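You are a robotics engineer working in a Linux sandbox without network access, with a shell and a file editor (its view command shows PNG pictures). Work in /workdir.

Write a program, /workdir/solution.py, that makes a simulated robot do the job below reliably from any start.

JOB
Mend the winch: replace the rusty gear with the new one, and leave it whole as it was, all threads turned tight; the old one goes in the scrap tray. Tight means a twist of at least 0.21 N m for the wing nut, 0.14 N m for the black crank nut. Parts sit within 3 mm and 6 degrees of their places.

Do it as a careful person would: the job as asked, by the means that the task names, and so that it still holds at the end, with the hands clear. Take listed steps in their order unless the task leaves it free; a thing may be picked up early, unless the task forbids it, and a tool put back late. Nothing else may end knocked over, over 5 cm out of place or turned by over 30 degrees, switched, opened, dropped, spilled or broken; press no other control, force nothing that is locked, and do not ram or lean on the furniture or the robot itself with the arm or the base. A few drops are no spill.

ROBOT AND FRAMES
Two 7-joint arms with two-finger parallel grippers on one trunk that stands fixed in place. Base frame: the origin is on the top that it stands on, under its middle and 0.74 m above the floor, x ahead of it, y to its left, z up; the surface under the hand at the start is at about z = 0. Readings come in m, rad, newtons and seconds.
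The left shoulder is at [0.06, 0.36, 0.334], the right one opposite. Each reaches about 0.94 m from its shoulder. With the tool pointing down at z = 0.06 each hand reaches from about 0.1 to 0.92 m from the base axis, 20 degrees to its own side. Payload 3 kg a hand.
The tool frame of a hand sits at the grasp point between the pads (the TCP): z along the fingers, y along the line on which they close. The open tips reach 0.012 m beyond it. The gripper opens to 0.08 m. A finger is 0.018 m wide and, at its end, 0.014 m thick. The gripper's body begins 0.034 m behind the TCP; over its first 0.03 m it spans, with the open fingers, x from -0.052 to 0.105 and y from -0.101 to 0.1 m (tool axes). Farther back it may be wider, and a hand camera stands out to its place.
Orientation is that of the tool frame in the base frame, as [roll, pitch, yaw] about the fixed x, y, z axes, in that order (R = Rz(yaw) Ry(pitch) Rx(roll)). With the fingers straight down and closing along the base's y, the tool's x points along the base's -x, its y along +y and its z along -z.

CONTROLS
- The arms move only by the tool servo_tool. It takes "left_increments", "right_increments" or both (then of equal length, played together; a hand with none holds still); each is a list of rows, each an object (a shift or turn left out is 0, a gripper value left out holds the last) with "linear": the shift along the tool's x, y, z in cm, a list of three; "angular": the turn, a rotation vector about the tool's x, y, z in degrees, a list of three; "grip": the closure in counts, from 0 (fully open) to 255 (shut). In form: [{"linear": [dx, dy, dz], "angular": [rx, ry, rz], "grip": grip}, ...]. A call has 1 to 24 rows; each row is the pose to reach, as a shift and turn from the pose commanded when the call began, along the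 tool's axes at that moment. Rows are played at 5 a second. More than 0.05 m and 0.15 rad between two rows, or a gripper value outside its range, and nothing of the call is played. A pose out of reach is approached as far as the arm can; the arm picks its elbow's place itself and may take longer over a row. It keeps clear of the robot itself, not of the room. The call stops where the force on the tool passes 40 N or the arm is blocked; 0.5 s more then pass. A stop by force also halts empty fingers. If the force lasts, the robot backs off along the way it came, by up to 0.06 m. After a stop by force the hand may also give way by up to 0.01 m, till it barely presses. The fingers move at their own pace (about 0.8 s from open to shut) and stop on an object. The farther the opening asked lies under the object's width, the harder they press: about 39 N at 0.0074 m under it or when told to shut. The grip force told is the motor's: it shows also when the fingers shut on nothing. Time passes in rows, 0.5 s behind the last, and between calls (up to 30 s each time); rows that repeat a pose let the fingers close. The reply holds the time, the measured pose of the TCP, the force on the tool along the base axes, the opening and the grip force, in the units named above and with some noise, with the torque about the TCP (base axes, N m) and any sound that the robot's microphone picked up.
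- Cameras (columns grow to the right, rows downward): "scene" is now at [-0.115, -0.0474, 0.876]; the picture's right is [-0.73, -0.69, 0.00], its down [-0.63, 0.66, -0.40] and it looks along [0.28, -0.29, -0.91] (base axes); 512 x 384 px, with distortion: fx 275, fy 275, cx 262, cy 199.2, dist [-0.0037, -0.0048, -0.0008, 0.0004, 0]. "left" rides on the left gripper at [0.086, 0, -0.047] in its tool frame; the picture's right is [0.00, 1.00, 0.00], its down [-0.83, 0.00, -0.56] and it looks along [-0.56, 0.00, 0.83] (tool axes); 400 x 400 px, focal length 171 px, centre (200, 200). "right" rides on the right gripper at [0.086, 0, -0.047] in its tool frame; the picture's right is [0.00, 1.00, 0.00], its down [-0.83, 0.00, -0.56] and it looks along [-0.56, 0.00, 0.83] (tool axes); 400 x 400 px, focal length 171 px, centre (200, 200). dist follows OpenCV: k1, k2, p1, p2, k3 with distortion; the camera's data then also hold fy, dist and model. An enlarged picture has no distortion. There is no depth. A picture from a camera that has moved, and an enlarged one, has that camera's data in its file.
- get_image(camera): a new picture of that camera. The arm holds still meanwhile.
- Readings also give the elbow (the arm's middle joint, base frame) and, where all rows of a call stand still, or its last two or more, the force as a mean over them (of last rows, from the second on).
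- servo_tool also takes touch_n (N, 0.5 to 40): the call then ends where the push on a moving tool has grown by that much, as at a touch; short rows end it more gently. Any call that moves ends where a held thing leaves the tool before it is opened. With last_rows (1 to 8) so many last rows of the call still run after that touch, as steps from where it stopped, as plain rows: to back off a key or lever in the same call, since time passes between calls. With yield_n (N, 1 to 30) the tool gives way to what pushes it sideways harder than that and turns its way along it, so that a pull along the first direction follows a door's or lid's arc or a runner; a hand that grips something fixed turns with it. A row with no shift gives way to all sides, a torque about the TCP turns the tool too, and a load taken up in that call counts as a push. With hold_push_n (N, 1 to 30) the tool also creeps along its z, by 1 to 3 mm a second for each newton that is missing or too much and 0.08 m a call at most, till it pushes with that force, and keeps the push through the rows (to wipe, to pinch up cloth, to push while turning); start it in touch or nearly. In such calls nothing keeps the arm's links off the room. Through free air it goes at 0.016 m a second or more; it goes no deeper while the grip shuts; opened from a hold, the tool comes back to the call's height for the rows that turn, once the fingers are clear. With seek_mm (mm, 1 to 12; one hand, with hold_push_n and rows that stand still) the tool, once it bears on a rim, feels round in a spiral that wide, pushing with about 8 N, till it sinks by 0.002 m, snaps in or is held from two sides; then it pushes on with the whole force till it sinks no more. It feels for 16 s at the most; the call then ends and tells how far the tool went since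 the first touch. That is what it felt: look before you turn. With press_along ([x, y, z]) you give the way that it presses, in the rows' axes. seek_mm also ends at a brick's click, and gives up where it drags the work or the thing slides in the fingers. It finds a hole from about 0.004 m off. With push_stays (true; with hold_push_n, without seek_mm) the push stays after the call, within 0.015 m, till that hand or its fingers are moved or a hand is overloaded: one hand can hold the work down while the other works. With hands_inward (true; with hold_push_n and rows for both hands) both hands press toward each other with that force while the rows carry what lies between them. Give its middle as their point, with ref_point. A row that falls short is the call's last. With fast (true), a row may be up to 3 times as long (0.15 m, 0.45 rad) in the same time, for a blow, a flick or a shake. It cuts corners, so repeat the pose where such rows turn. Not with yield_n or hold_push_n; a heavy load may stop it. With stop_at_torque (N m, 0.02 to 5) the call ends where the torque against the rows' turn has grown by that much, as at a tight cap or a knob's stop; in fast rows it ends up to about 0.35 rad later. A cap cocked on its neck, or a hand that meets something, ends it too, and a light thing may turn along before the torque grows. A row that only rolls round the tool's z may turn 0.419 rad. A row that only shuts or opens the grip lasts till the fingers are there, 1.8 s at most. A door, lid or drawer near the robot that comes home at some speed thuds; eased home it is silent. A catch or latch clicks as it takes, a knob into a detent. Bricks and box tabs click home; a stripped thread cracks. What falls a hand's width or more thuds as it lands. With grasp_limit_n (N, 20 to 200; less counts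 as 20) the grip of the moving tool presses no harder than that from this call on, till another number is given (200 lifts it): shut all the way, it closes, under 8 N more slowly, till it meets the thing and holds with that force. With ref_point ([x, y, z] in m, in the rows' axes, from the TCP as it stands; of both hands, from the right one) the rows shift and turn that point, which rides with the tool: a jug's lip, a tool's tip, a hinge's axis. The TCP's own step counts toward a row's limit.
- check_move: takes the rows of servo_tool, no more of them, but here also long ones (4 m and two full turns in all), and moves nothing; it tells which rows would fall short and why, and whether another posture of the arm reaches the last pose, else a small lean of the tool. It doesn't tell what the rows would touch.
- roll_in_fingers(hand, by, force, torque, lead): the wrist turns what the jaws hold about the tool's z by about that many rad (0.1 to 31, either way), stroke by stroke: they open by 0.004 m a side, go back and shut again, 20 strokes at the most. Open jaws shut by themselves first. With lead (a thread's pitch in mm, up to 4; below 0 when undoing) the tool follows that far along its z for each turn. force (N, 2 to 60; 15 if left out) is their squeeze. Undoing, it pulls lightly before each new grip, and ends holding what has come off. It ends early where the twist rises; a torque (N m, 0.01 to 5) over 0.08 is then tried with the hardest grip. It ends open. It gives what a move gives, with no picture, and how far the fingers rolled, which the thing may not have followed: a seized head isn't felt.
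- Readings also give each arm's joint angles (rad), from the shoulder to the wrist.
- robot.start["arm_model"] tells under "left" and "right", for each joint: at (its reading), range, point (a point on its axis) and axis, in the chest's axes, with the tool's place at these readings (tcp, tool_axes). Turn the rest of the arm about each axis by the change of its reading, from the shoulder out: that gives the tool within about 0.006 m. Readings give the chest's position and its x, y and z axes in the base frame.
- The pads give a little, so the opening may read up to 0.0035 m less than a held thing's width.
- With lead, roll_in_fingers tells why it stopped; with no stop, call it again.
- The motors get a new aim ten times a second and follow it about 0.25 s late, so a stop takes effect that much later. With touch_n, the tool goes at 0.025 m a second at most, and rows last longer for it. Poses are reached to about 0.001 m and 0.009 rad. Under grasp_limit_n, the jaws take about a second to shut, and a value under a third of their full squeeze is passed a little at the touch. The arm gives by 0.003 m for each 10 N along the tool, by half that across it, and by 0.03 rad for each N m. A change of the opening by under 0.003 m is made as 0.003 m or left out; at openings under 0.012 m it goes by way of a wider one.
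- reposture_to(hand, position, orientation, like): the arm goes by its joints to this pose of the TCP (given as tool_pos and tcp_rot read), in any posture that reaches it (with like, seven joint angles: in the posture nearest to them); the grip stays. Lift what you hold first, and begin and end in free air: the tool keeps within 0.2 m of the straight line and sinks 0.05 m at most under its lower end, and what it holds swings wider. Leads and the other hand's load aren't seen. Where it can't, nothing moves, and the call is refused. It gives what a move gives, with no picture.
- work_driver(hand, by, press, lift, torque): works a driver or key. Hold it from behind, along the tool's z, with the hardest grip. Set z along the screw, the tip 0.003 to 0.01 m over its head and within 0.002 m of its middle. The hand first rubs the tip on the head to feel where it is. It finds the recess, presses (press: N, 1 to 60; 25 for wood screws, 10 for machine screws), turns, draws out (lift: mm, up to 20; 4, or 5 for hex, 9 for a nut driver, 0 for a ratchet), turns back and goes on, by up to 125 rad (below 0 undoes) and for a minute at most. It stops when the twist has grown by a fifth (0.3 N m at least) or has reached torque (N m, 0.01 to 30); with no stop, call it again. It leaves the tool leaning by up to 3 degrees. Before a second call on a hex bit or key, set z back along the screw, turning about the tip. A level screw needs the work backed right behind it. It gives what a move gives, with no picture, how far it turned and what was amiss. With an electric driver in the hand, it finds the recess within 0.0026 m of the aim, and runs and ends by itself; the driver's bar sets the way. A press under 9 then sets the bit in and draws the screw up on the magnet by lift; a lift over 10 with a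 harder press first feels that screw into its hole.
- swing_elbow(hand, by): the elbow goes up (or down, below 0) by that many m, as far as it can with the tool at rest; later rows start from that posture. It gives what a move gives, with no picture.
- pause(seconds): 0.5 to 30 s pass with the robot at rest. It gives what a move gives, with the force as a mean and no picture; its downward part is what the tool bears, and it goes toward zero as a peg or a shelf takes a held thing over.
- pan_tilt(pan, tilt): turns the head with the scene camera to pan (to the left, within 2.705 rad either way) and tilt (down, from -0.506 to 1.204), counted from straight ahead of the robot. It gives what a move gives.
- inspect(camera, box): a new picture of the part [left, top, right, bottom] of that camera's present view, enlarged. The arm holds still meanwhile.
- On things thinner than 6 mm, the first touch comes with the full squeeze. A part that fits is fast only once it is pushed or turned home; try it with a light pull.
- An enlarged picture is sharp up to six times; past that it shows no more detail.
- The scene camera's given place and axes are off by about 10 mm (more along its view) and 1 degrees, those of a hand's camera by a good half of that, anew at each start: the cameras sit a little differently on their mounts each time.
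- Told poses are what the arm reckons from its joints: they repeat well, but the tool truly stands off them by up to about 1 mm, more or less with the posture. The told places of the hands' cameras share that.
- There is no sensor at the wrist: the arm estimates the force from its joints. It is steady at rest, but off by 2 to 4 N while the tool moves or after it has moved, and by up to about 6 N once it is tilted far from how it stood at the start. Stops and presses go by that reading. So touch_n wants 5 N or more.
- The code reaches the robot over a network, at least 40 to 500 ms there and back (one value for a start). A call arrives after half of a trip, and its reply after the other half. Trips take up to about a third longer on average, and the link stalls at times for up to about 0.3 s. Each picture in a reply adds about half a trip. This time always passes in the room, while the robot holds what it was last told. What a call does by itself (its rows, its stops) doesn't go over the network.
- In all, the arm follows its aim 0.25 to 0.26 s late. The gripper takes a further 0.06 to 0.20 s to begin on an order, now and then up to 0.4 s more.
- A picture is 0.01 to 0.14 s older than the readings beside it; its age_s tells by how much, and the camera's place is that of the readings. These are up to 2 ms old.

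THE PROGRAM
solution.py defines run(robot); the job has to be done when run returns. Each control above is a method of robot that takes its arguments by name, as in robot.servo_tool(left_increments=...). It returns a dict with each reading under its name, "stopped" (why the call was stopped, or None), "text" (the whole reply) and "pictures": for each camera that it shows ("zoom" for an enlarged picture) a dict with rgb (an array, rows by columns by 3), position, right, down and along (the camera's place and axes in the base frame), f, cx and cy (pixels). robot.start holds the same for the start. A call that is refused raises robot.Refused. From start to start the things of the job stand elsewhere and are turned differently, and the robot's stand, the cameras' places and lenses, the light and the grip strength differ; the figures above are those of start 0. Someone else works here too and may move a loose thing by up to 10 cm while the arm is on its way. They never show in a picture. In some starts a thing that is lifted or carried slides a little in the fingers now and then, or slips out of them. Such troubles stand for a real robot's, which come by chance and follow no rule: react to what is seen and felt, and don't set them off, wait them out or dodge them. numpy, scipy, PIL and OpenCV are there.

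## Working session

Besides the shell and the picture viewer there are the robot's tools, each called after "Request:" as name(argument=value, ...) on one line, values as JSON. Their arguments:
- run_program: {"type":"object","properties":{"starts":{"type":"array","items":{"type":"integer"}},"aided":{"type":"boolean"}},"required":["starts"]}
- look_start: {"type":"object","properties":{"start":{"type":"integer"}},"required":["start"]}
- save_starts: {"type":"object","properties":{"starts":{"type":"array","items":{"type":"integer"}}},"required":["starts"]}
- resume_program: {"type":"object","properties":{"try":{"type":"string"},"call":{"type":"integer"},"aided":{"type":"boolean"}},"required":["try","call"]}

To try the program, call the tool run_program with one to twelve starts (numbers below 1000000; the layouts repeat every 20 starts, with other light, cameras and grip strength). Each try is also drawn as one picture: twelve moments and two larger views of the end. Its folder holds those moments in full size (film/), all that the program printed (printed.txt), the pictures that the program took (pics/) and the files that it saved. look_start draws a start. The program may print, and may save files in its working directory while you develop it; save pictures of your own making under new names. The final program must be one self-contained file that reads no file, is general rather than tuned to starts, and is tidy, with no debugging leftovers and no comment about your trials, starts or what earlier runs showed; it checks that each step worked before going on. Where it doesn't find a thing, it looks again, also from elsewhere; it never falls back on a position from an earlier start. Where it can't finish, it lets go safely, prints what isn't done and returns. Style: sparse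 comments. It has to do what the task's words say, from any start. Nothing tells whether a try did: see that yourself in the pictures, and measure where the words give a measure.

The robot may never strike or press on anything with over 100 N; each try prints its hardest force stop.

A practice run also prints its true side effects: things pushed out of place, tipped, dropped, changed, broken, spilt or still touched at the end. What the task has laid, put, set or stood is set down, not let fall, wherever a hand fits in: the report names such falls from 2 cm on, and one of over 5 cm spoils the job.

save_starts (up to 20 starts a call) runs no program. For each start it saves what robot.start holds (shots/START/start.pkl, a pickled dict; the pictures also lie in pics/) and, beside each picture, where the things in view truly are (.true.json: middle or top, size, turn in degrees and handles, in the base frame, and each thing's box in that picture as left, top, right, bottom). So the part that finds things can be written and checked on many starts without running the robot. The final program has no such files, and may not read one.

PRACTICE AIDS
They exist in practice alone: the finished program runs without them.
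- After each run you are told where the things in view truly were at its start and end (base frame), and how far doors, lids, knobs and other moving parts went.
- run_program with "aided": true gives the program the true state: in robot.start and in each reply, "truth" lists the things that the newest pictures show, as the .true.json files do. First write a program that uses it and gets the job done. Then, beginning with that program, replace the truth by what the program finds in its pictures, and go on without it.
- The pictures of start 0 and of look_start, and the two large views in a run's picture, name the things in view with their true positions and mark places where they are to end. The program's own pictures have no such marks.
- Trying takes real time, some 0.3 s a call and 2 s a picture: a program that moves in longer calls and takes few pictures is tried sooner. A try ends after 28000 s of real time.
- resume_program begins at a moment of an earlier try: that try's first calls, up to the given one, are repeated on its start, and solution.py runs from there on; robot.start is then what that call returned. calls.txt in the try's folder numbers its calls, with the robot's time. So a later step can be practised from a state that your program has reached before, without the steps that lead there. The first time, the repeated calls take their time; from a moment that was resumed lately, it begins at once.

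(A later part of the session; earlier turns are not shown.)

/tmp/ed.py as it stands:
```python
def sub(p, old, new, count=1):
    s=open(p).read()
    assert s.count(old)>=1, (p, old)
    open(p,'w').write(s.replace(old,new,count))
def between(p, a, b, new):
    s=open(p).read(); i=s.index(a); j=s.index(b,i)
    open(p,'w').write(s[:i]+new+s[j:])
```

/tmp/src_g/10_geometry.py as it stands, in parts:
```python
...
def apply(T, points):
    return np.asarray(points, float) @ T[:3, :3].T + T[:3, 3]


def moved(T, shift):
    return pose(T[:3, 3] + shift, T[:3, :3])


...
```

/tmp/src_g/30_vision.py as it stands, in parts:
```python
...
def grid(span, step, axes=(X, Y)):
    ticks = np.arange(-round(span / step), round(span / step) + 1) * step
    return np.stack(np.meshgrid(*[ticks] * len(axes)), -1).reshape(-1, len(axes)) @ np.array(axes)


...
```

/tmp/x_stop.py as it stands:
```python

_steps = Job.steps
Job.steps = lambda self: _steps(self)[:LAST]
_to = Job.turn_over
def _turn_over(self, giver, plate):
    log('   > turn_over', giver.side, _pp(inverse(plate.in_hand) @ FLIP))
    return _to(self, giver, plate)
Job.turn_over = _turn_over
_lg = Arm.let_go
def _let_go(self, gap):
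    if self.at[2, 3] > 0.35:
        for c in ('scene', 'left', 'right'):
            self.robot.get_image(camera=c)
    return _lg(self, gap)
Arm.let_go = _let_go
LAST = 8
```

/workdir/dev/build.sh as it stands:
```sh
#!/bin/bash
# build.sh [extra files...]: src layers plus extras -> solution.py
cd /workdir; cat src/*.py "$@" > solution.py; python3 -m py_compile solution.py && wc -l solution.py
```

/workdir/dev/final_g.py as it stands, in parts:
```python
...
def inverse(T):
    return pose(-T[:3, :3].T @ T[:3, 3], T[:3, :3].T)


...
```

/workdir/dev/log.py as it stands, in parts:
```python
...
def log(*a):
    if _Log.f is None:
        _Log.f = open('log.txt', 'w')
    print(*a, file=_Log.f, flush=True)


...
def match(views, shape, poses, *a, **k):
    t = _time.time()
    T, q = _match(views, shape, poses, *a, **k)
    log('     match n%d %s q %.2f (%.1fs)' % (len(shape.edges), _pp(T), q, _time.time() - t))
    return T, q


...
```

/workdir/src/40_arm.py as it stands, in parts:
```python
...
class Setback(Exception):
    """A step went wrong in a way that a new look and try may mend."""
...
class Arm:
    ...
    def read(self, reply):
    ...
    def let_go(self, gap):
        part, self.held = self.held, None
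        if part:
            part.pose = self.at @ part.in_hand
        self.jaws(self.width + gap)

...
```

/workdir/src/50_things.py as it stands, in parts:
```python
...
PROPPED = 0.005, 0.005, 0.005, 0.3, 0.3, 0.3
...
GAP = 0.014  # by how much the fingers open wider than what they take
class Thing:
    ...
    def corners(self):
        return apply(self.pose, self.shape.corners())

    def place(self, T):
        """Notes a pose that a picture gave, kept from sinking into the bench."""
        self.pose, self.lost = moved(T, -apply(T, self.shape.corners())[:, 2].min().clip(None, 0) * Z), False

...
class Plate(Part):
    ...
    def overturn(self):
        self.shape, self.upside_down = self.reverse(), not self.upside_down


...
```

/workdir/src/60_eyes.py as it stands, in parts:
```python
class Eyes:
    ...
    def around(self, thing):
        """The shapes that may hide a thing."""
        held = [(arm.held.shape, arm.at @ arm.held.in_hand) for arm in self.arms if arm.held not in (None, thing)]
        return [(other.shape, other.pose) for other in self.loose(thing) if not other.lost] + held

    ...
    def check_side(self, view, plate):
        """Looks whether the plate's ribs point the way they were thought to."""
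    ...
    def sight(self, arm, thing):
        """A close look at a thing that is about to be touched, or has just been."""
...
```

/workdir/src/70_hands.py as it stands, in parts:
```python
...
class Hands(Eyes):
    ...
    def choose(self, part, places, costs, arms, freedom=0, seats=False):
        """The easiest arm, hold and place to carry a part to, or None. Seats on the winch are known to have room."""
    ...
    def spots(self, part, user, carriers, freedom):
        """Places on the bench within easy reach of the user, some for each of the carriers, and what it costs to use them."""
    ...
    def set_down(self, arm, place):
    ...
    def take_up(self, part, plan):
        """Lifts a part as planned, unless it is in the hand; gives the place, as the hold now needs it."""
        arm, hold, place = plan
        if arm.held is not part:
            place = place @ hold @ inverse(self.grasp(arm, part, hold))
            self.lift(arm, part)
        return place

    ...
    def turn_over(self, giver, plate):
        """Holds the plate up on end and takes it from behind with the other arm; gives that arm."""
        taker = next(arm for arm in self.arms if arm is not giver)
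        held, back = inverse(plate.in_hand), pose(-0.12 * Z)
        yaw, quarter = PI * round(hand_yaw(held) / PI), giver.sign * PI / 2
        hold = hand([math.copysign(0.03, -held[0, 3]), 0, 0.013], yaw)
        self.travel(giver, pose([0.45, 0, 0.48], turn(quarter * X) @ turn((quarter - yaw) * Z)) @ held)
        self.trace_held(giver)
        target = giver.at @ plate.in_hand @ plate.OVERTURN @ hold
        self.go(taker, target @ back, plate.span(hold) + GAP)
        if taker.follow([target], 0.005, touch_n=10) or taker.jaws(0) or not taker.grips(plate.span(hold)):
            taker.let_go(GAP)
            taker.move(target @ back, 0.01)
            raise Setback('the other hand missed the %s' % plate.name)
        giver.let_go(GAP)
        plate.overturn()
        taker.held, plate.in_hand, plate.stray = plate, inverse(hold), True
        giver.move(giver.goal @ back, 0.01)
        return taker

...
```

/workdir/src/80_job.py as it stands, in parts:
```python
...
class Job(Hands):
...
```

View /tmp/m.png

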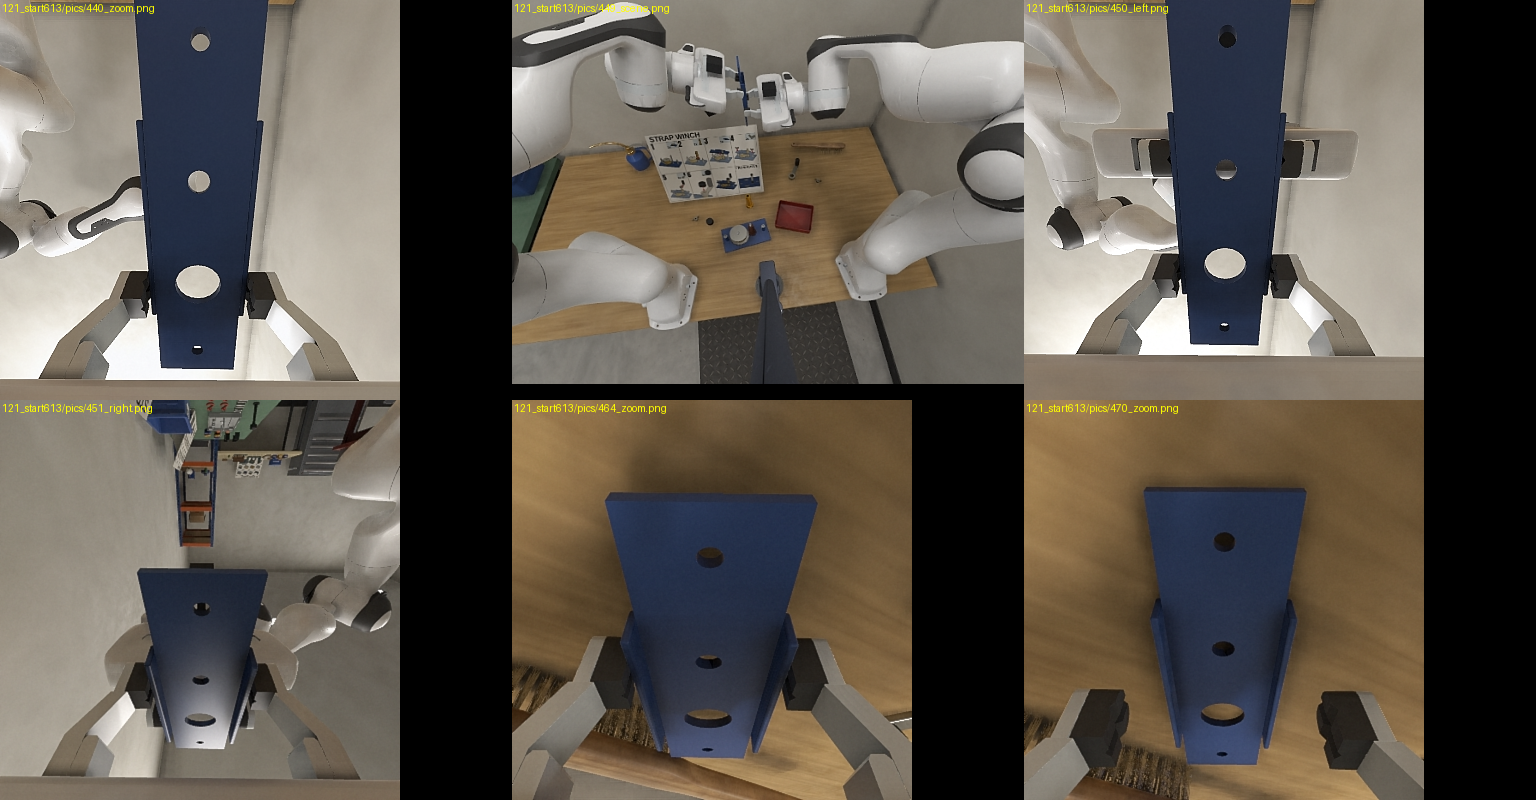

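```bash
cd /workdir && cat > /tmp/e3.py <<'E'
exec(open('/tmp/ed.py').read())
A,T,E,H,J=('/workdir/src/'+n for n in ('40_arm.py','50_things.py','60_eyes.py','70_hands.py','80_job.py'))
between(E,"    def check_side(self","    def sight(self",'''    def check_side(self, view, plate):
        """Looks whether the plate's ribs point the way they were thought to."""
        shifts, others, reverse = grid(0.009, 0.001, (X, Y, Z)), self.around(plate), plate.reverse()
        (_, quality), (T, better) = (match([view], shape, [plate.pose], shifts, 0.001, PROPPED, others)
                                     for shape in (plate.shape, reverse))
        if better > max(0.55, quality + 0.06) and apply(T, reverse.corners())[:, 2].min() > -0.004:
            plate.overturn()
            plate.place(T)
            raise Setback('the %s lies the other way up' % plate.name)

''')
E
python /tmp/e3.py; cat > /tmp/x_flat.py <<'E'

LAST = 99
_tk = Job.take_off
def _take_off(self, part):
    _tk(self, part)
    if not hasattr(self, 'staged'):
        self.staged = True
        log('#### staging a flat upside-down plate')
        plate, arm = self.plate, self.arms[0]
        self.take_up(plate, self.choose(plate, *self.spots(plate, arm, [arm], 0), [arm], 0))
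        other = self.turn_over(arm, plate)
        plan = self.choose(plate, *self.spots(plate, arm, [other], 0), [other], 0)
        self.set_down(other, plan[2])
        plate.overturn()
        plate.pose, plate.lost = moved(plate.pose, [0.02, 0.03, 0.1]), True
        log('#### staged')
        raise Setback('staged')
_take_off.__name__ = 'take_off'
Job.take_off = _take_off
E
python /tmp/mk613.py >/dev/null && dev/build.sh dev/log.py /tmp/resume_tail.py /tmp/x_stop.py /tmp/x_flat.py
```

```text
2401 solution.py
```

Request:
resume_program(try="118_start613", call=362, aided=true)

```text
start 613: the program ran to its end; ended at 2006 s after 761 calls; force stops 1, the hardest at 40 N; side effects: none; picture: runs/122_start613/film.png
truly, at the start (base frame, m): winch frame middle [0.213, 0.085, 0.055], turned -80.0 degrees; new gear middle [0.339, 0.052, 0.044], turned -90.0 degrees; winch cover plate middle [0.213, 0.085, 0.06], turned -80.0 degrees; winch crank middle [0.253, 0.062, 0.106], turned -80.0 degrees; black crank nut middle [0.218, 0.056, 0.108], turned -80.0 degrees; winch scrap top [0.262, -0.136, 0.004], turned 72.0 degrees; leaflet middle [0.501, 0.188, 0.133], turned -89.0 degrees; oil can middle [0.63, 0.58, 0.093], turned -75.0 degrees; wire brush middle [0.62, -0.32, 0.02], turned -98.0 degrees
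truly, at the end (base frame, m): winch frame middle [0.209, 0.072, 0.055], turned -82.0 degrees; new gear middle [0.213, 0.043, 0.056], turned 39.0 degrees; winch cover plate middle [0.209, 0.071, 0.06], turned -83.0 degrees; winch crank middle [0.247, 0.048, 0.106], turned -82.0 degrees; wing nut middle [0.219, -0.003, 0.067], turned -23.0 degrees; black crank nut middle [0.213, 0.043, 0.108], turned -65.0 degrees; rusty gear middle [0.269, -0.116, 0.048], turned -108.0 degrees; winch scrap top [0.262, -0.137, 0.004], turned 72.0 degrees; leaflet middle [0.501, 0.188, 0.133], turned -89.0 degrees; wire brush middle [0.619, -0.328, 0.02], turned -98.0 degrees; oil can middle [0.63, 0.58, 0.093], turned -75.0 degrees; scrap tray middle [0.262, -0.137, 0.018], turned 72.0 degrees
Trying again: the cover plate lies the other way up
Trying again: the cover plate slipped out of the fingers
Trying again: staged
Trying again: the cover plate lies the other way up
The wing nut is tight: 0.69 N m.
The wing nut is tight: 0.46 N m.
The black nut is tight: 0.42 N m.
The winch is mended.
steps 17
```

```bash
cd /workdir && dev/build.sh; R=$(ls -d runs/12*_start613 | tail -1); echo $R; sed -n '/#### staging/,/== step 12/p' $R/log.txt | grep -v " T \(wing\|black\|rusty\|scrap\|winch fr\|winch cr\|new\)\|SLID\|inspect\|check_move\|swing_elbow\|get_image" | grep -v "servo_tool.*ey [-0-9.]*$" | cut -c1-170 | head -150
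```

```text
2140 solution.py
runs/122_start613
#### staging a flat upside-down plate
   > choose cover plate    
     plan ('right', '[-30.0 0.0 15.5] yaw 0.0 lean 0.0', '[510.0 -360.0 0.0] yaw 30.0 lean 0.0')
   > grasp right cover plate 
     match n1074 [510.1 -360.7 0.7] yaw 30.3 lean 0.3 q 0.80 (0.2s)
     match n1074 [508.2 -360.8 -3.3] yaw 30.4 lean 1.7 q 0.54 (0.1s)
     match n1074 [507.5 -362.0 4.1] yaw 30.1 lean 1.1 q 0.58 (0.4s)
     match n1074 [509.8 -360.2 0.5] yaw 30.4 lean 0.2 q 0.93 (0.2s)
     match n1074 [508.5 -362.3 -3.6] yaw 30.6 lean 1.7 q 0.56 (0.1s)
     match n1074 [506.3 -363.5 4.2] yaw 30.6 lean 1.1 q 0.54 (0.3s)
   > lift right cover plate
   > turn_over right [-29.7 -0.0 14.8] yaw 0.0 lean 0.0
        T winch cover plate [0.51, -0.362, 0.024] y31.0 t0 z0.018
        T winch cover plate [0.463, -0.082, 0.358] y79.0 t68 z0.27
   > trace_held right
        T winch cover plate [0.45, -0.002, 0.484] y-116.0 t91 z0.391
     nominal q 0.22 [449.9 0.0 479.1] yaw 89.6 lean 89.5
     match n1074 [449.9 3.2 484.3] yaw 90.2 lean 91.0 q 0.86 (0.2s)
     match n1074 [449.9 3.2 484.3] yaw 90.2 lean 91.0 q 0.86 (0.4s)
     match n1074 [449.9 3.2 484.3] yaw 90.2 lean 91.0 q 0.86 (0.2s)
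     hold [-34.4 0.3 19.1] yaw -0.6 lean 1.1 slid True change [-4.78 -0.22  4.22] [ 0.03 -1.12 -0.55] world [449.8 3.2 484.4] yaw 90.2 lean 91.1
        T winch cover plate [0.45, -0.002, 0.484] y-115.0 t91 z0.391
        T winch cover plate [0.45, -0.002, 0.484] y-118.0 t91 z0.391
   > choose cover plate    
     plan ('left', '[30.0 0.0 13.0] yaw 0.0 lean 0.0', '[610.0 -140.0 0.0] yaw -179.8 lean 0.0')
   > set_down left 
        T winch cover plate [0.45, -0.002, 0.483] y-117.0 t91 z0.391
   > trace_held left
        T winch cover plate [0.611, -0.138, 0.24] y-180.0 t180 z0.234
     nominal q 0.62 [610.1 -138.2 234.5] yaw -179.7 lean 0.2
     match n1074 [611.0 -138.2 234.5] yaw -179.7 lean 0.2 q 0.77 (0.1s)
     match n1074 [611.0 -138.2 234.5] yaw -179.7 lean 0.2 q 0.77 (0.4s)
     match n1074 [611.0 -138.2 234.5] yaw -179.7 lean 0.2 q 0.77 (0.2s)
     hold [30.0 0.0 13.0] yaw 0.0 lean 0.0 slid False change [0. 0. 0.] [0. 0. 0.] world [610.0 -138.2 234.8] yaw -179.7 lean 0.1
  #495 servo_tool left_=9 touch=6 t970 [581.0 -140.0 13.2] yaw -179.7 lean 0.1 f[1. 0. 2.] tq -0.05 w 51.9 q3 -0.03 q7 -2.39 q2 0.98 ey 0.14 STOP row 9 (left hand): touch
        T winch cover plate [0.612, -0.14, 0.006] y-180.0 t180 z0.0
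     match n1074 [611.7 -139.4 0.6] yaw -179.7 lean 0.3 q 0.88 (0.2s)
     match n1074 [611.7 -139.4 8.2] yaw -179.7 lean 0.4 q 0.76 (0.1s)
     match n1074 [611.4 -139.5 0.1] yaw -179.7 lean 0.0 q 0.79 (0.3s)
#### staged
!! Trying again: staged
   > recover
   > find cover plate
   > on_seat left cover plate
   > guesses left cover plate 0.1200
     match n1074 [613.0 -139.5 0.0] yaw 178.3 lean 0.0 q 0.40 (0.8s)
     match n1074 [614.4 -133.5 22.8] yaw -4.2 lean 13.6 q 0.39 (0.7s)
     match n1074 [614.6 -132.7 22.8] yaw 177.3 lean 13.0 q 0.40 (0.7s)
     match n1074 [611.7 -138.1 12.4] yaw 178.9 lean 26.2 q 0.52 (0.7s)
     match n1074 [611.1 -138.0 12.4] yaw -1.2 lean 26.3 q 0.40 (0.7s)
     match n1074 [612.6 -139.6 0.0] yaw 178.3 lean 0.0 q 0.41 (0.7s)
     match n1074 [614.3 -132.9 22.8] yaw -3.3 lean 12.6 q 0.38 (0.7s)
     match n1074 [613.2 -131.8 22.8] yaw 174.5 lean 12.8 q 0.39 (0.7s)
     match n1074 [611.5 -138.1 12.4] yaw 178.9 lean 26.1 q 0.52 (0.7s)
     match n1074 [611.2 -138.1 12.4] yaw -1.2 lean 26.2 q 0.39 (0.7s)
   > on_seat left cover plate
   > second_look left cover plate  
     match n1074 [611.6 -138.2 12.3] yaw -178.0 lean 24.4 q 0.43 (0.7s)
     match n1074 [611.2 -140.4 5.1] yaw -179.7 lean 10.1 q 0.62 (1.8s)
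     second 0.56 [611.2 -140.4 5.1] yaw -179.7 lean 10.1
   > second_look left cover plate  
     match n1074 [611.6 -138.0 12.4] yaw -178.0 lean 23.9 q 0.43 (0.7s)
     match n1074 [611.9 -139.9 2.9] yaw -179.7 lean 3.4 q 0.59 (1.8s)
     second 0.52 [611.9 -139.9 2.9] yaw -179.7 lean 3.4
   > guesses left cover plate 0.1200
     match n1074 [610.6 -139.9 0.0] yaw -179.6 lean 0.0 q 0.55 (0.8s)
     match n1074 [612.2 -137.5 22.8] yaw -0.4 lean 9.7 q 0.51 (0.7s)
     match n1074 [609.8 -137.5 22.8] yaw 1.4 lean 12.0 q 0.42 (0.7s)
     match n1074 [611.2 -140.1 12.5] yaw -179.7 lean 21.7 q 0.54 (0.7s)
     match n1074 [611.0 -138.8 12.4] yaw -179.6 lean 19.2 q 0.56 (0.7s)
     match n1074 [611.3 -139.4 8.4] yaw -179.7 lean 2.9 q 0.82 (1.8s)
   > on_seat left cover plate
   > second_look left cover plate  
     match n1074 [612.5 -139.0 8.2] yaw -179.8 lean 2.3 q 0.65 (0.8s)
     match n1074 [612.3 -139.2 6.9] yaw -179.8 lean 1.7 q 0.70 (1.9s)
     second 0.79 [612.5 -139.0 8.2] yaw -179.8 lean 2.3
   > park cover plate  right
   > choose cover plate    
     plan ('right', '[-30.0 0.0 15.5] yaw 180.0 lean 0.0', '[590.0 -160.0 0.0] yaw -90.0 lean 0.0')
   > grasp right cover plate 
     match n1074 [612.0 -140.1 7.1] yaw -179.8 lean 4.0 q 0.58 (0.1s)
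     match n1074 [612.1 -140.0 1.0] yaw -179.7 lean 0.2 q 0.83 (0.1s)
!! Trying again: the cover plate lies the other way up
   > recover
   > park cover plate  right
   > choose cover plate    
     plan ('right', '[-30.0 0.0 15.5] yaw 180.0 lean 0.0', '[590.0 -160.0 0.0] yaw -90.0 lean 0.0')
   > grasp right cover plate 
     match n1074 [612.2 -139.8 1.1] yaw -179.7 lean 0.2 q 0.81 (0.1s)
     match n1074 [612.0 -139.9 7.7] yaw -179.7 lean 2.4 q 0.67 (0.1s)
     match n1074 [612.2 -139.7 1.0] yaw -179.7 lean 0.2 q 0.82 (0.3s)
     match n1074 [612.2 -139.7 0.5] yaw -179.6 lean 0.0 q 0.83 (0.1s)
     match n1074 [612.2 -139.7 7.7] yaw -179.6 lean 0.3 q 0.70 (0.1s)
     match n1074 [612.2 -139.8 0.1] yaw -179.6 lean 0.0 q 0.77 (0.3s)
   > lift right cover plate
   > turn_over right [-30.0 0.0 15.5] yaw 180.0 lean 0.2
   > trace_held right
        T winch cover plate [0.451, -0.005, 0.48] y-107.0 t90 z0.388
     nominal q 0.74 [451.3 0.1 480.4] yaw -90.1 lean 89.8
     match n1074 [451.3 0.1 480.5] yaw -90.0 lean 89.8 q 0.74 (0.2s)
     match n1074 [451.3 0.1 480.4] yaw -90.0 lean 89.8 q 0.74 (0.4s)
     match n1074 [451.3 0.1 480.5] yaw -90.0 lean 89.8 q 0.74 (0.2s)
     hold [-30.0 0.0 15.5] yaw 180.0 lean 0.2 slid False change [-0. -0. -0.] [0. 0. 0.] world [451.0 0.2 480.5] yaw -90.0 lean 89.8
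        T winch cover plate [0.451, -0.006, 0.48] y-108.0 t90 z0.388
        T winch cover plate [0.452, -0.006, 0.48] y-55.0 t90 z0.387
   > park cover plate  right
   > choose cover plate    
     plan ('left', '[30.0 0.0 13.0] yaw 180.0 lean 0.0', '[630.0 -140.0 0.0] yaw 180.0 lean 0.0')
   > set_down left 
        T winch cover plate [0.453, -0.006, 0.479] y-56.0 t90 z0.387
        T winch cover plate [0.453, -0.006, 0.479] y-57.0 t90 z0.387
   > trace_held left
        T winch cover plate [0.631, -0.14, 0.241] y180.0 t0 z0.235
     nominal q 0.78 [630.2 -139.8 234.9] yaw 179.7 lean 0.4
     hold [30.0 0.0 13.0] yaw 180.0 lean 0.0 slid False change [0. 0. 0.] [0. 0. 0.] world [629.9 -139.8 234.8] yaw 180.0 lean 0.3
  #581 servo_tool left_=9 touch=6 t1140 [601.3 -139.9 12.6] yaw -0.1 lean 0.1 f[1. 2. 3.] tq 0.18 w 51.9 q3 -0.22 q7 0.62 q2 1.05 ey 0.12 STOP row 9 (left hand): touch; l
        T winch cover plate [0.632, -0.14, 0.006] y180.0 t0 z0.0
        T winch cover plate [0.631, -0.14, 0.006] y180.0 t0 z0.0
     match n1074 [630.9 -140.2 0.3] yaw 179.5 lean 0.8 q 0.91 (0.1s)
     match n1074 [628.8 -140.1 0.5] yaw 179.6 lean 0.4 q 0.51 (0.1s)
     match n1074 [631.0 -140.1 0.1] yaw 179.5 lean 0.0 q 0.89 (0.3s)
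== step 9 scrap after call 586
   > choose rusty gear    
     plan ('right', '[0.0 0.0 85.0] yaw -150.0 lean 0.0', '[268.7 -117.4 4.0] yaw -107.6 lean 0.0')
   > grasp right rusty gear 
     match n792 [211.2 74.0 0.0] yaw -80.9 lean 0.0 q 0.79 (0.3s)
   > trace_fitted  rusty gear
     match n228 [215.7 45.3 12.1] yaw -80.2 lean 0.2 q 0.73 (0.0s)
     match n228 [215.7 45.3 12.1] yaw -80.2 lean 0.2 q 0.73 (0.1s)
   > lift right rusty gear
     match n372 [262.0 -136.5 -0.0] yaw 71.7 lean 0.0 q 0.77 (0.2s)
   > set_down right 
   > trace_held right
     nominal q 0.48 [269.6 -114.6 32.4] yaw -108.3 lean 0.1
     match n228 [269.5 -114.0 33.2] yaw -108.3 lean 1.0 q 0.68 (0.1s)
     match n228 [269.5 -114.0 33.2] yaw -108.3 lean 1.0 q 0.68 (0.4s)
     match n228 [269.5 -114.0 33.2] yaw -108.3 lean 1.0 q 0.68 (0.1s)
     hold [-0.7 -0.7 84.2] yaw -150.0 lean 1.0 slid True change [ 0.57 -0.24 -0.85] [-0.07 -0.86  0.01] world [269.2 -114.1 33.2] yaw -108.3 lean 1.0
  #613 servo_tool right=11 touch=6 t1190 [269.5 -114.0 89.4] yaw 101.7 lean 0.9 f[ 0. -2. -1.] tq 0.01 w 16.8 q3 0.62 q7 -0.95 q2 -0.04 ey -0.30 STOP row 10 (right hand):
     match n228 [269.6 -115.1 4.2] yaw -108.7 lean 0.2 q 0.67 (0.1s)
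== step 10 put_on new gear after call 617
   > choose new gear   
     plan ('right', '[0.0 0.0 85.0] yaw 90.0 lean 0.0', '[215.8 45.3 12.0] yaw 41.4 lean 0.0')
   > grasp right new gear 
     match n228 [350.1 46.7 0.0] yaw -91.4 lean 0.0 q 0.74 (0.2s)
   > lift right new gear
   > align new gear  0.0990
     match n564 [211.6 74.3 0.0] yaw -80.8 lean 0.0 q 0.84 (0.2s)
   > trace_held right
     nominal q 0.70 [216.7 45.1 133.3] yaw 41.3 lean 0.2
```

```bash
cd /workdir && R=runs/122_start613; sed -n '/> turn_over/,/#### staging/p' $R/log.txt | grep -v " T \(wing\|black\|rusty\|scrap\|winch fr\|winch cr\|new\)\|SLID\|inspect\|check_move\|get_image\|match" | cut -c1-210 | head -60
```

```text
   > turn_over left [31.1 -0.0 17.6] yaw -0.0 lean 17.1
  #413 servo_tool left_=4 t841 [276.8 -24.9 244.6] yaw -114.5 lean 5.0 f[ 0. -0. -1.] tq -0.17 w 51.9 q3 0.89 q7 -1.09 q2 -0.24 ey 0.30
  #414 servo_tool left_=3 t842 [319.7 -14.6 312.0] yaw -107.8 lean 15.1 f[ 1. -1. -3.] tq -0.10 w 51.9 q3 0.61 q7 -1.37 q2 -0.37 ey 0.33
  #415 swing_elbow hand=left by=0.2 t844 [319.6 -14.4 311.2] yaw -107.9 lean 14.9 f[-0. -0. -2.] tq -0.15 w 51.9 q3 0.42 q7 -1.30 q2 -0.33 ey 0.34
        T winch cover plate [0.325, 0.005, 0.284] y-107.0 t148 z0.229
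  #416 servo_tool left_=3 t845 [363.0 -3.1 378.6] yaw -101.5 lean 34.3 f[ 0. -1. -0.] tq -0.06 w 51.9 q3 0.23 q7 -1.50 q2 -0.40 ey 0.37
  #417 servo_tool left_=3 t846 [406.8 7.7 444.6] yaw -95.4 lean 53.7 f[ 0. -2. -2.] tq -0.14 w 51.9 q3 0.07 q7 -1.67 q2 -0.42 ey 0.38
  #418 servo_tool left_=3 t847 [449.7 18.2 511.2] yaw -89.9 lean 72.8 f[-0. -0. -1.] tq 0.05 w 51.9 q3 -0.06 q7 -1.83 q2 -0.41 ey 0.39
   > trace_held left
        T winch cover plate [0.449, 0.003, 0.48] y89.0 t85 z0.388
     nominal q 0.36 [449.4 1.1 480.4] yaw -90.0 lean 89.6
     hold [32.8 0.0 18.9] yaw -0.1 lean 21.6 slid True change [ 1.15 -0.01  1.82] [-0.01 -4.47 -0.14] world [449.2 -2.4 480.3] yaw -89.7 lean 94.3
  #421 servo_tool right=4 t851 [417.0 -340.9 328.9] yaw 51.8 lean 21.5 f[-0. -2. -3.] tq -0.02 w 0.0 q3 -0.35 q7 -0.94 q2 -0.77 ey -0.43
  #422 swing_elbow hand=right by=0.2 t852 [417.2 -340.9 329.4] yaw 51.7 lean 21.5 f[ 0. -2. -1.] tq 0.01 w 0.0 q3 -0.20 q7 -1.05 q2 -0.74 ey -0.40
  #423 servo_tool right=4 t853 [428.1 -269.0 328.8] yaw 65.9 lean 42.8 f[-0. -2. -1.] tq 0.05 w 0.0 q3 -0.47 q7 -1.44 q2 -0.76 ey -0.47
  #424 swing_elbow hand=right by=0.2 t854 [428.1 -269.2 329.1] yaw 65.8 lean 42.7 f[-1. -0. -3.] tq -0.10 w 0.0 q3 -0.19 q7 -1.63 q2 -0.68 ey -0.41
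  #425 servo_tool right=4 t856 [439.7 -197.2 361.4] yaw 79.0 lean 64.2 f[-0. -1. -4.] tq -0.03 w 0.0 q3 -0.41 q7 -2.01 q2 -0.58 ey -0.44
  #426 swing_elbow hand=right by=0.2 t857 [439.5 -197.6 361.1] yaw 78.8 lean 64.3 f[-1. -0. -3.] tq -0.08 w 0.0 q3 -0.24 q7 -2.05 q2 -0.55 ey -0.41
  #427 servo_tool right=5 t858 [450.1 -125.9 460.2] yaw 90.2 lean 85.7 f[-0.  0. -5.] tq -0.05 w 65.5 q3 -0.33 q7 -2.12 q2 -0.44 ey -0.41
  #428 servo_tool right=24 touch=10 t864 [449.5 -6.2 450.1] yaw 90.0 lean 85.8 f[-1. -0. -3.] tq -0.15 w 65.5 q3 -0.15 q7 -2.19 q2 -0.30 ey -0.38
  #429 servo_tool right=1 t865 [449.3 -6.3 450.1] yaw 90.1 lean 85.8 f[-1. -1. -3.] tq -0.05 w 51.9 q3 -0.15 q7 -2.19 q2 -0.30 ey -0.38
        T winch cover plate [0.449, 0.003, 0.48] y90.0 t85 z0.388
  #433 servo_tool left_=1 t867 [449.2 18.9 511.7] yaw -89.8 lean 72.7 f[ 1. -2.  2.] tq -0.08 w 65.5 q3 -0.06 q7 -1.83 q2 -0.41 ey 0.39
  #434 servo_tool left_=5 t868 [448.9 133.3 546.7] yaw -90.1 lean 72.8 f[-1. -2.  3.] tq 0.02 w 65.5 q3 -0.23 q7 -1.76 q2 -0.55 ey 0.41
   > park cover plate  right
   > choose cover plate    
     plan ('right', '[-30.0 0.0 13.0] yaw 0.0 lean 0.0', '[510.1 -360.0 4.3] yaw 30.3 lean 2.7')
   > set_down right 
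  #435 servo_tool left_=5 t871 [435.6 203.3 448.5] yaw -79.0 lean 54.9 f[ 1. -1.  4.] tq 0.10 w 65.5 q3 -0.15 q7 -1.68 q2 -0.67 ey 0.41
  #436 servo_tool left_=5 t872 [422.0 272.6 352.0] yaw -66.2 lean 36.8 f[2. 0. 5.] tq 0.17 w 65.5 q3 -0.04 q7 -1.52 q2 -0.72 ey 0.37
  #437 servo_tool left_=4 t874 [408.3 342.0 329.7] yaw -51.6 lean 18.4 f[ 2. -2.  1.] tq 0.13 w 65.5 q3 0.12 q7 -1.22 q2 -0.75 ey 0.32
  #438 servo_tool left_=4 t875 [394.8 411.6 329.9] yaw -36.2 lean 0.1 f[ 1. -3.  1.] tq 0.02 w 65.5 q3 0.23 q7 -0.92 q2 -0.68 ey 0.29
  #439 servo_tool right=6 t877 [458.3 -98.5 330.8] yaw 77.5 lean 64.9 f[-1.  0. -5.] tq -0.28 w 51.9 q3 -0.12 q7 -2.18 q2 -0.34 ey -0.38
  #440 servo_tool right=7 t880 [466.5 -190.5 211.9] yaw 62.9 lean 44.1 f[-1. -1. -3.] tq -0.07 w 51.9 q3 -0.08 q7 -2.16 q2 -0.19 ey -0.36
  #441 servo_tool right=15 t883 [476.1 -283.0 92.7] yaw 46.9 lean 23.2 f[-1.  0. -1.] tq -0.06 w 51.9 q3 -0.10 q7 -2.08 q2 0.17 ey -0.32
  #442 servo_tool right=10 t886 [483.9 -375.4 44.5] yaw 30.4 lean 2.6 f[-1. -1. -2.] tq -0.16 w 51.9 q3 -0.48 q7 -1.18 q2 0.37 ey -0.29
   > trace_held right
        T winch cover plate [0.511, -0.36, 0.039] y31.0 t2 z0.029
     nominal q 0.52 [510.2 -360.1 33.0] yaw 30.4 lean 2.7
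     hold [-31.4 0.2 12.9] yaw -0.2 lean 0.5 slid True change [-1.4  -0.23 -0.13] [ 0.01  0.53 -0.15] world [511.5 -359.4 32.9] yaw 30.6 lean 2.2
  #445 servo_tool right=1 t889 [482.8 -376.0 43.9] yaw 30.1 lean 3.0 f[ 1. -2. -0.] tq 0.11 w 51.9 q3 -0.46 q7 -1.20 q2 0.37 ey -0.29
  #446 servo_tool right=11 touch=6 t892 [482.4 -375.9 13.4] yaw 30.2 lean 2.7 f[ 1. -2. -1.] tq 0.02 w 51.9 q3 -0.36 q7 -1.33 q2 0.47 ey -0.28 STOP row 11 (right hand): touch; line
        T winch cover plate [0.509, -0.36, 0.006] y30.0 t0 z0.0
  #447 servo_tool right=1 t893 [482.3 -376.1 12.9] yaw 30.2 lean 3.3 f[ 1. -2.  3.] tq -0.01 w 65.5 q3 -0.34 q7 -1.36 q2 0.47 ey -0.29
  #448 servo_tool right=1 t894 [482.7 -376.1 41.9] yaw 30.2 lean 3.3 f[ 1. -2. -2.] tq 0.05 w 65.5 q3 -0.45 q7 -1.23 q2 0.38 ey -0.29
#### staging a flat upside-down plate
   > turn_over right [-29.7 -0.0 14.8] yaw 0.0 lean 0.0
  #463 swing_elbow hand=right by=0.2 t914 [481.1 -379.3 37.9] yaw 30.5 lean 1.2 f[-0. -1. -4.] tq -0.06 w 51.5 q3 -0.37 q7 -0.93 q2 0.36 ey -0.31
        T winch cover plate [0.51, -0.362, 0.024] y31.0 t0 z0.018
  #464 servo_tool right=7 t916 [472.8 -287.7 95.5] yaw 46.9 lean 21.5 f[-0. -1. -6.] tq 0.09 w 51.5 q3 0.57 q7 -1.93 q2 0.18 ey -0.35
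  #465 servo_tool right=6 t918 [465.4 -196.8 213.6] yaw 62.9 lean 44.6 f[-1. -1. -4.] tq -0.10 w 51.5 q3 0.57 q7 -2.16 q2 -0.25 ey -0.31
  #466 servo_tool right=5 t919 [457.0 -105.8 332.6] yaw 77.0 lean 67.4 f[ 1.  1. -6.] tq -0.03 w 51.5 q3 0.48 q7 -2.20 q2 -0.40 ey -0.31
  #467 swing_elbow hand=right by=0.2 t921 [457.2 -106.0 332.0] yaw 77.1 lean 67.3 f[ 1.  1. -6.] tq 0.01 w 51.5 q3 0.17 q7 -2.21 q2 -0.35 ey -0.35
        T winch cover plate [0.463, -0.082, 0.358] y79.0 t68 z0.27
  #468 servo_tool right=5 t922 [449.8 -14.8 450.1] yaw 89.7 lean 90.0 f[-0.  1. -8.] tq 0.01 w 51.5 q3 0.15 q7 -2.22 q2 -0.30 ey -0.35
   > trace_held right
        T winch cover plate [0.45, -0.002, 0.484] y-116.0 t91 z0.391
     nominal q 0.22 [449.9 0.0 479.1] yaw 89.6 lean 89.5
     hold [-34.4 0.3 19.1] yaw -0.6 lean 1.1 slid True change [-4.78 -0.22  4.22] [ 0.03 -1.12 -0.55] world [449.8 3.2 484.4] yaw 90.2 lean 91.1
  #471 servo_tool left_=4 t926 [408.3 339.9 330.0] yaw -51.8 lean 22.2 f[2. 3. 2.] tq -0.11 w 65.5 q3 0.07 q7 -1.24 q2 -0.77 ey 0.33
```

```bash
cd /workdir && R=runs/122_start613; grep -B14 "slipped" $R/log.txt | grep -v " T \(wing\|black\|rusty\|scrap\|winch fr\|winch cr\|new\)\|inspect\|check_move" | cut -c1-210; cat > /tmp/e4.py <<'E'
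exec(open('/tmp/ed.py').read())
A,T,E,H,J=('/workdir/src/'+n for n in ('40_arm.py','50_things.py','60_eyes.py','70_hands.py','80_job.py'))
sub(H,'''        giver.let_go(GAP)
        plate.overturn()
        taker.held, plate.in_hand, plate.stray = plate, inverse(hold), True
''','''        plate.overturn()
        giver.held, taker.held, plate.in_hand, plate.stray = None, plate, inverse(hold), True
        giver.let_go(GAP)
''')
E
python /tmp/e4.py; dev/build.sh; diff dev/final_g.py solution.py; awk 'length>130' solution.py
```

```text
  #382 servo_tool left_=1 t781 [274.2 -26.9 134.8] yaw -115.0 lean 5.1 f[ 2. -1.  2.] tq -0.06 w 65.5 q3 0.60 q7 -0.83 q2 0.11 ey 0.27
  #383 servo_tool left_=9 touch=12 t784 [274.4 -27.0 64.7] yaw -115.1 lean 5.1 f[ 0. -0.  0.] tq -0.12 w 65.5 q3 0.47 q7 -0.64 q2 0.33 ey 0.24
     match n1074 [284.4 -2.7 15.6] yaw -114.6 lean 13.4 q 0.83 (0.2s)
     match n1074 [285.5 -1.4 23.1] yaw -114.6 lean 13.6 q 0.69 (0.1s)
     match n1074 [284.3 -2.8 15.4] yaw -114.6 lean 13.3 q 0.82 (0.3s)
  #386 servo_tool left_=1 t787 [274.4 -27.2 64.5] yaw -115.0 lean 5.5 f[ 0. -0.  1.] tq -0.05 w 65.5 q3 0.47 q7 -0.64 q2 0.33 ey 0.24
  #387 servo_tool left_=8 touch=8 t790 [274.9 -28.4 41.0] yaw -115.1 lean 5.8 f[ 2. -1.  4.] tq -0.03 w 64.7 q3 0.42 q7 -0.60 q2 0.41 ey 0.23 STOP row 8 (left hand): touch; line
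  #388 servo_tool left_=1 t792 [273.7 -26.7 40.6] yaw -114.9 lean 5.6 f[-0. -1.  3.] tq -0.08 w 51.9 q3 0.41 q7 -0.59 q2 0.40 ey 0.23
   > lift left cover plate
  #389 servo_tool left_=21 touch=12 t794 [274.4 -27.7 92.6] yaw -115.2 lean 5.7 f[ 3. -1.  1.] tq -0.32 w 10.5 q3 0.53 q7 -0.71 q2 0.25 ey 0.25 STOP row 11 (left hand): the held thing left the tool; the command
        SLID? winch cover plate [-1.2  4.2 53.1] tilt 167 vs 13.3
        T winch cover plate [0.287, 0.0, 0.02] y-114.0 t167 z-0.008
!! Trying again: the cover plate slipped out of the fingers
2140 solution.py
832c832
<         self.play([self.goal], {0: width})
---
>         return self.play([self.goal], {0: width})
961c961
<         self.in_hand, self.sag = None, self.sags[0]
---
>         self.in_hand, self.sag, self.upside_down = None, self.sags[0], False
1068,1070c1068,1080
< def cover_plate():
<     return Part('cover plate', {'blue': plate_shape()}, 2 * PI, (0, 0, 0.054), (-0.03, 0, 0.0155), (0, 180),
<                 [0.25 * Y, -0.25 * Y, 0.5 * X, -0.5 * X], tries=0.008 * np.arange(-2, 3), spares=[(0.03, 0, 0.0155)])
---
> class Plate(Part):
>     """The cover plate. Lying upside down, it counts as an upright part with its ribs below."""
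>     OVERTURN = pose(0.0116 * Z, turn(PI * X))
> 
>     def __init__(self):
>         super().__init__('cover plate', {'blue': plate_shape()}, 2 * PI, (0, 0, 0.054), (-0.03, 0, 0.0155), (0, 180),
>                          [0.25 * Y, -0.25 * Y, 0.5 * X, -0.5 * X], tries=0.008 * np.arange(-2, 3), spares=[(0.03, 0, 0.0155)])
> 
>     def reverse(self):
>         return Shape().add(self.shape, self.OVERTURN)
> 
>     def overturn(self):
>         self.shape, self.upside_down = self.reverse(), not self.upside_down
1103c1113
<         if not any(part.name == 'cover plate' for part in self.fitted):
---
>         if not any(isinstance(part, Plate) for part in self.fitted):
1133c1143
<         self.plate, self.crank, self.knob = cover_plate(), crank(), black_nut()
---
>         self.plate, self.crank, self.knob = Plate(), crank(), black_nut()
1258a1269,1278
>     def check_side(self, view, plate):
>         """Looks whether the plate's ribs point the way they were thought to."""
>         shifts, others, reverse = grid(0.009, 0.001, (X, Y, Z)), self.around(plate), plate.reverse()
>         (_, quality), (T, better) = (match([view], shape, [plate.pose], shifts, 0.001, PROPPED, others)
>                                      for shape in (plate.shape, reverse))
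>         if better > max(0.55, quality + 0.06) and apply(T, reverse.corners())[:, 2].min() > -0.004:
>             plate.overturn()
>             plate.place(T)
>             raise Setback('the %s lies the other way up' % plate.name)
> 
1264a1285,1286
>         if whole is self.plate and whole.stray:
>             self.check_side(view, whole)
1554,1555c1576
<         arm.jaws(0)
<         if not arm.grips(width):
---
>         if arm.jaws(0) or not arm.grips(width):
1635a1657,1676
>     def turn_over(self, giver, plate):
>         """Holds the plate up on end and takes it from behind with the other arm; gives that arm."""
>         taker = next(arm for arm in self.arms if arm is not giver)
>         held, back = inverse(plate.in_hand), pose(-0.12 * Z)
>         yaw, quarter = PI * round(hand_yaw(held) / PI), giver.sign * PI / 2
>         hold = hand([math.copysign(0.03, -held[0, 3]), 0, 0.013], yaw)
>         self.travel(giver, pose([0.45, 0, 0.48], turn(quarter * X) @ turn((quarter - yaw) * Z)) @ held)
>         self.trace_held(giver)
>         target = giver.at @ plate.in_hand @ plate.OVERTURN @ hold
>         self.go(taker, target @ back, plate.span(hold) + GAP)
>         if taker.follow([target], 0.005, touch_n=10) or taker.jaws(0) or not taker.grips(plate.span(hold)):
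>             taker.let_go(GAP)
>             taker.move(target @ back, 0.01)
>             raise Setback('the other hand missed the %s' % plate.name)
>         plate.overturn()
>         giver.held, taker.held, plate.in_hand, plate.stray = None, plate, inverse(hold), True
>         giver.let_go(GAP)
>         giver.move(giver.goal @ back, 0.01)
>         return taker
> 
1641c1682,1683
<                 return self.set_down(plan[0], self.take_up(part, plan))
---
>                 arm, place = plan[0], self.take_up(part, plan)
>                 return self.park(part, [self.turn_over(arm, part)], user) if part.upside_down else self.set_down(arm, place)
1888c1930,1931
<         plan = not part.fallen() and self.choose(part, places, np.zeros(len(places)), [self.arm], seats=True)
---
>         upright = not (part.fallen() or part.upside_down)
>         plan = upright and self.choose(part, places, np.zeros(len(places)), [self.arm], seats=True)
```

```bash
cd /workdir && grep -h -A3 "touch=8 " runs/*/log.txt | grep "servo_tool" | awk '/touch=8/{p=1;next} p&&/(left_|right)=1 t[0-9]/{n++; if(/STOP/){s++; print substr($0,1,230)}} {p=0} END{print n, s}'; cp solution.py dev/final_h.py
```

```text
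  #459 servo_tool right=1 t817 [457.6 -96.2 16.3] yaw 79.7 lean 18.2 f[ 1. -1.  2.] tq -0.09 w 20.4 q3 0.42 q7 -1.86 STOP row 1 (right hand): the force on the tool passed its limit at 46 N (the readings are from after the stop); t
  #418 servo_tool right=1 t773 [437.9 168.2 26.6] yaw -157.4 lean 18.9 f[-1.  3.  1.] tq 0.10 w 0.0 q3 0.03 q7 -1.92 q2 0.73 ey -0.15 STOP row 1 (right hand): the held thing left the tool; the commanded pose is now the measured on
  #537 servo_tool left_=1 t1010 [343.8 188.5 27.9] yaw -95.3 lean 16.7 f[ 1. -2. -1.] tq -0.14 w 0.0 q3 0.04 q7 -2.63 q2 0.27 ey 0.26 STOP row 1 (left hand): the force on the tool passed its limit at 42 N (the readings are from af
3376 3
```

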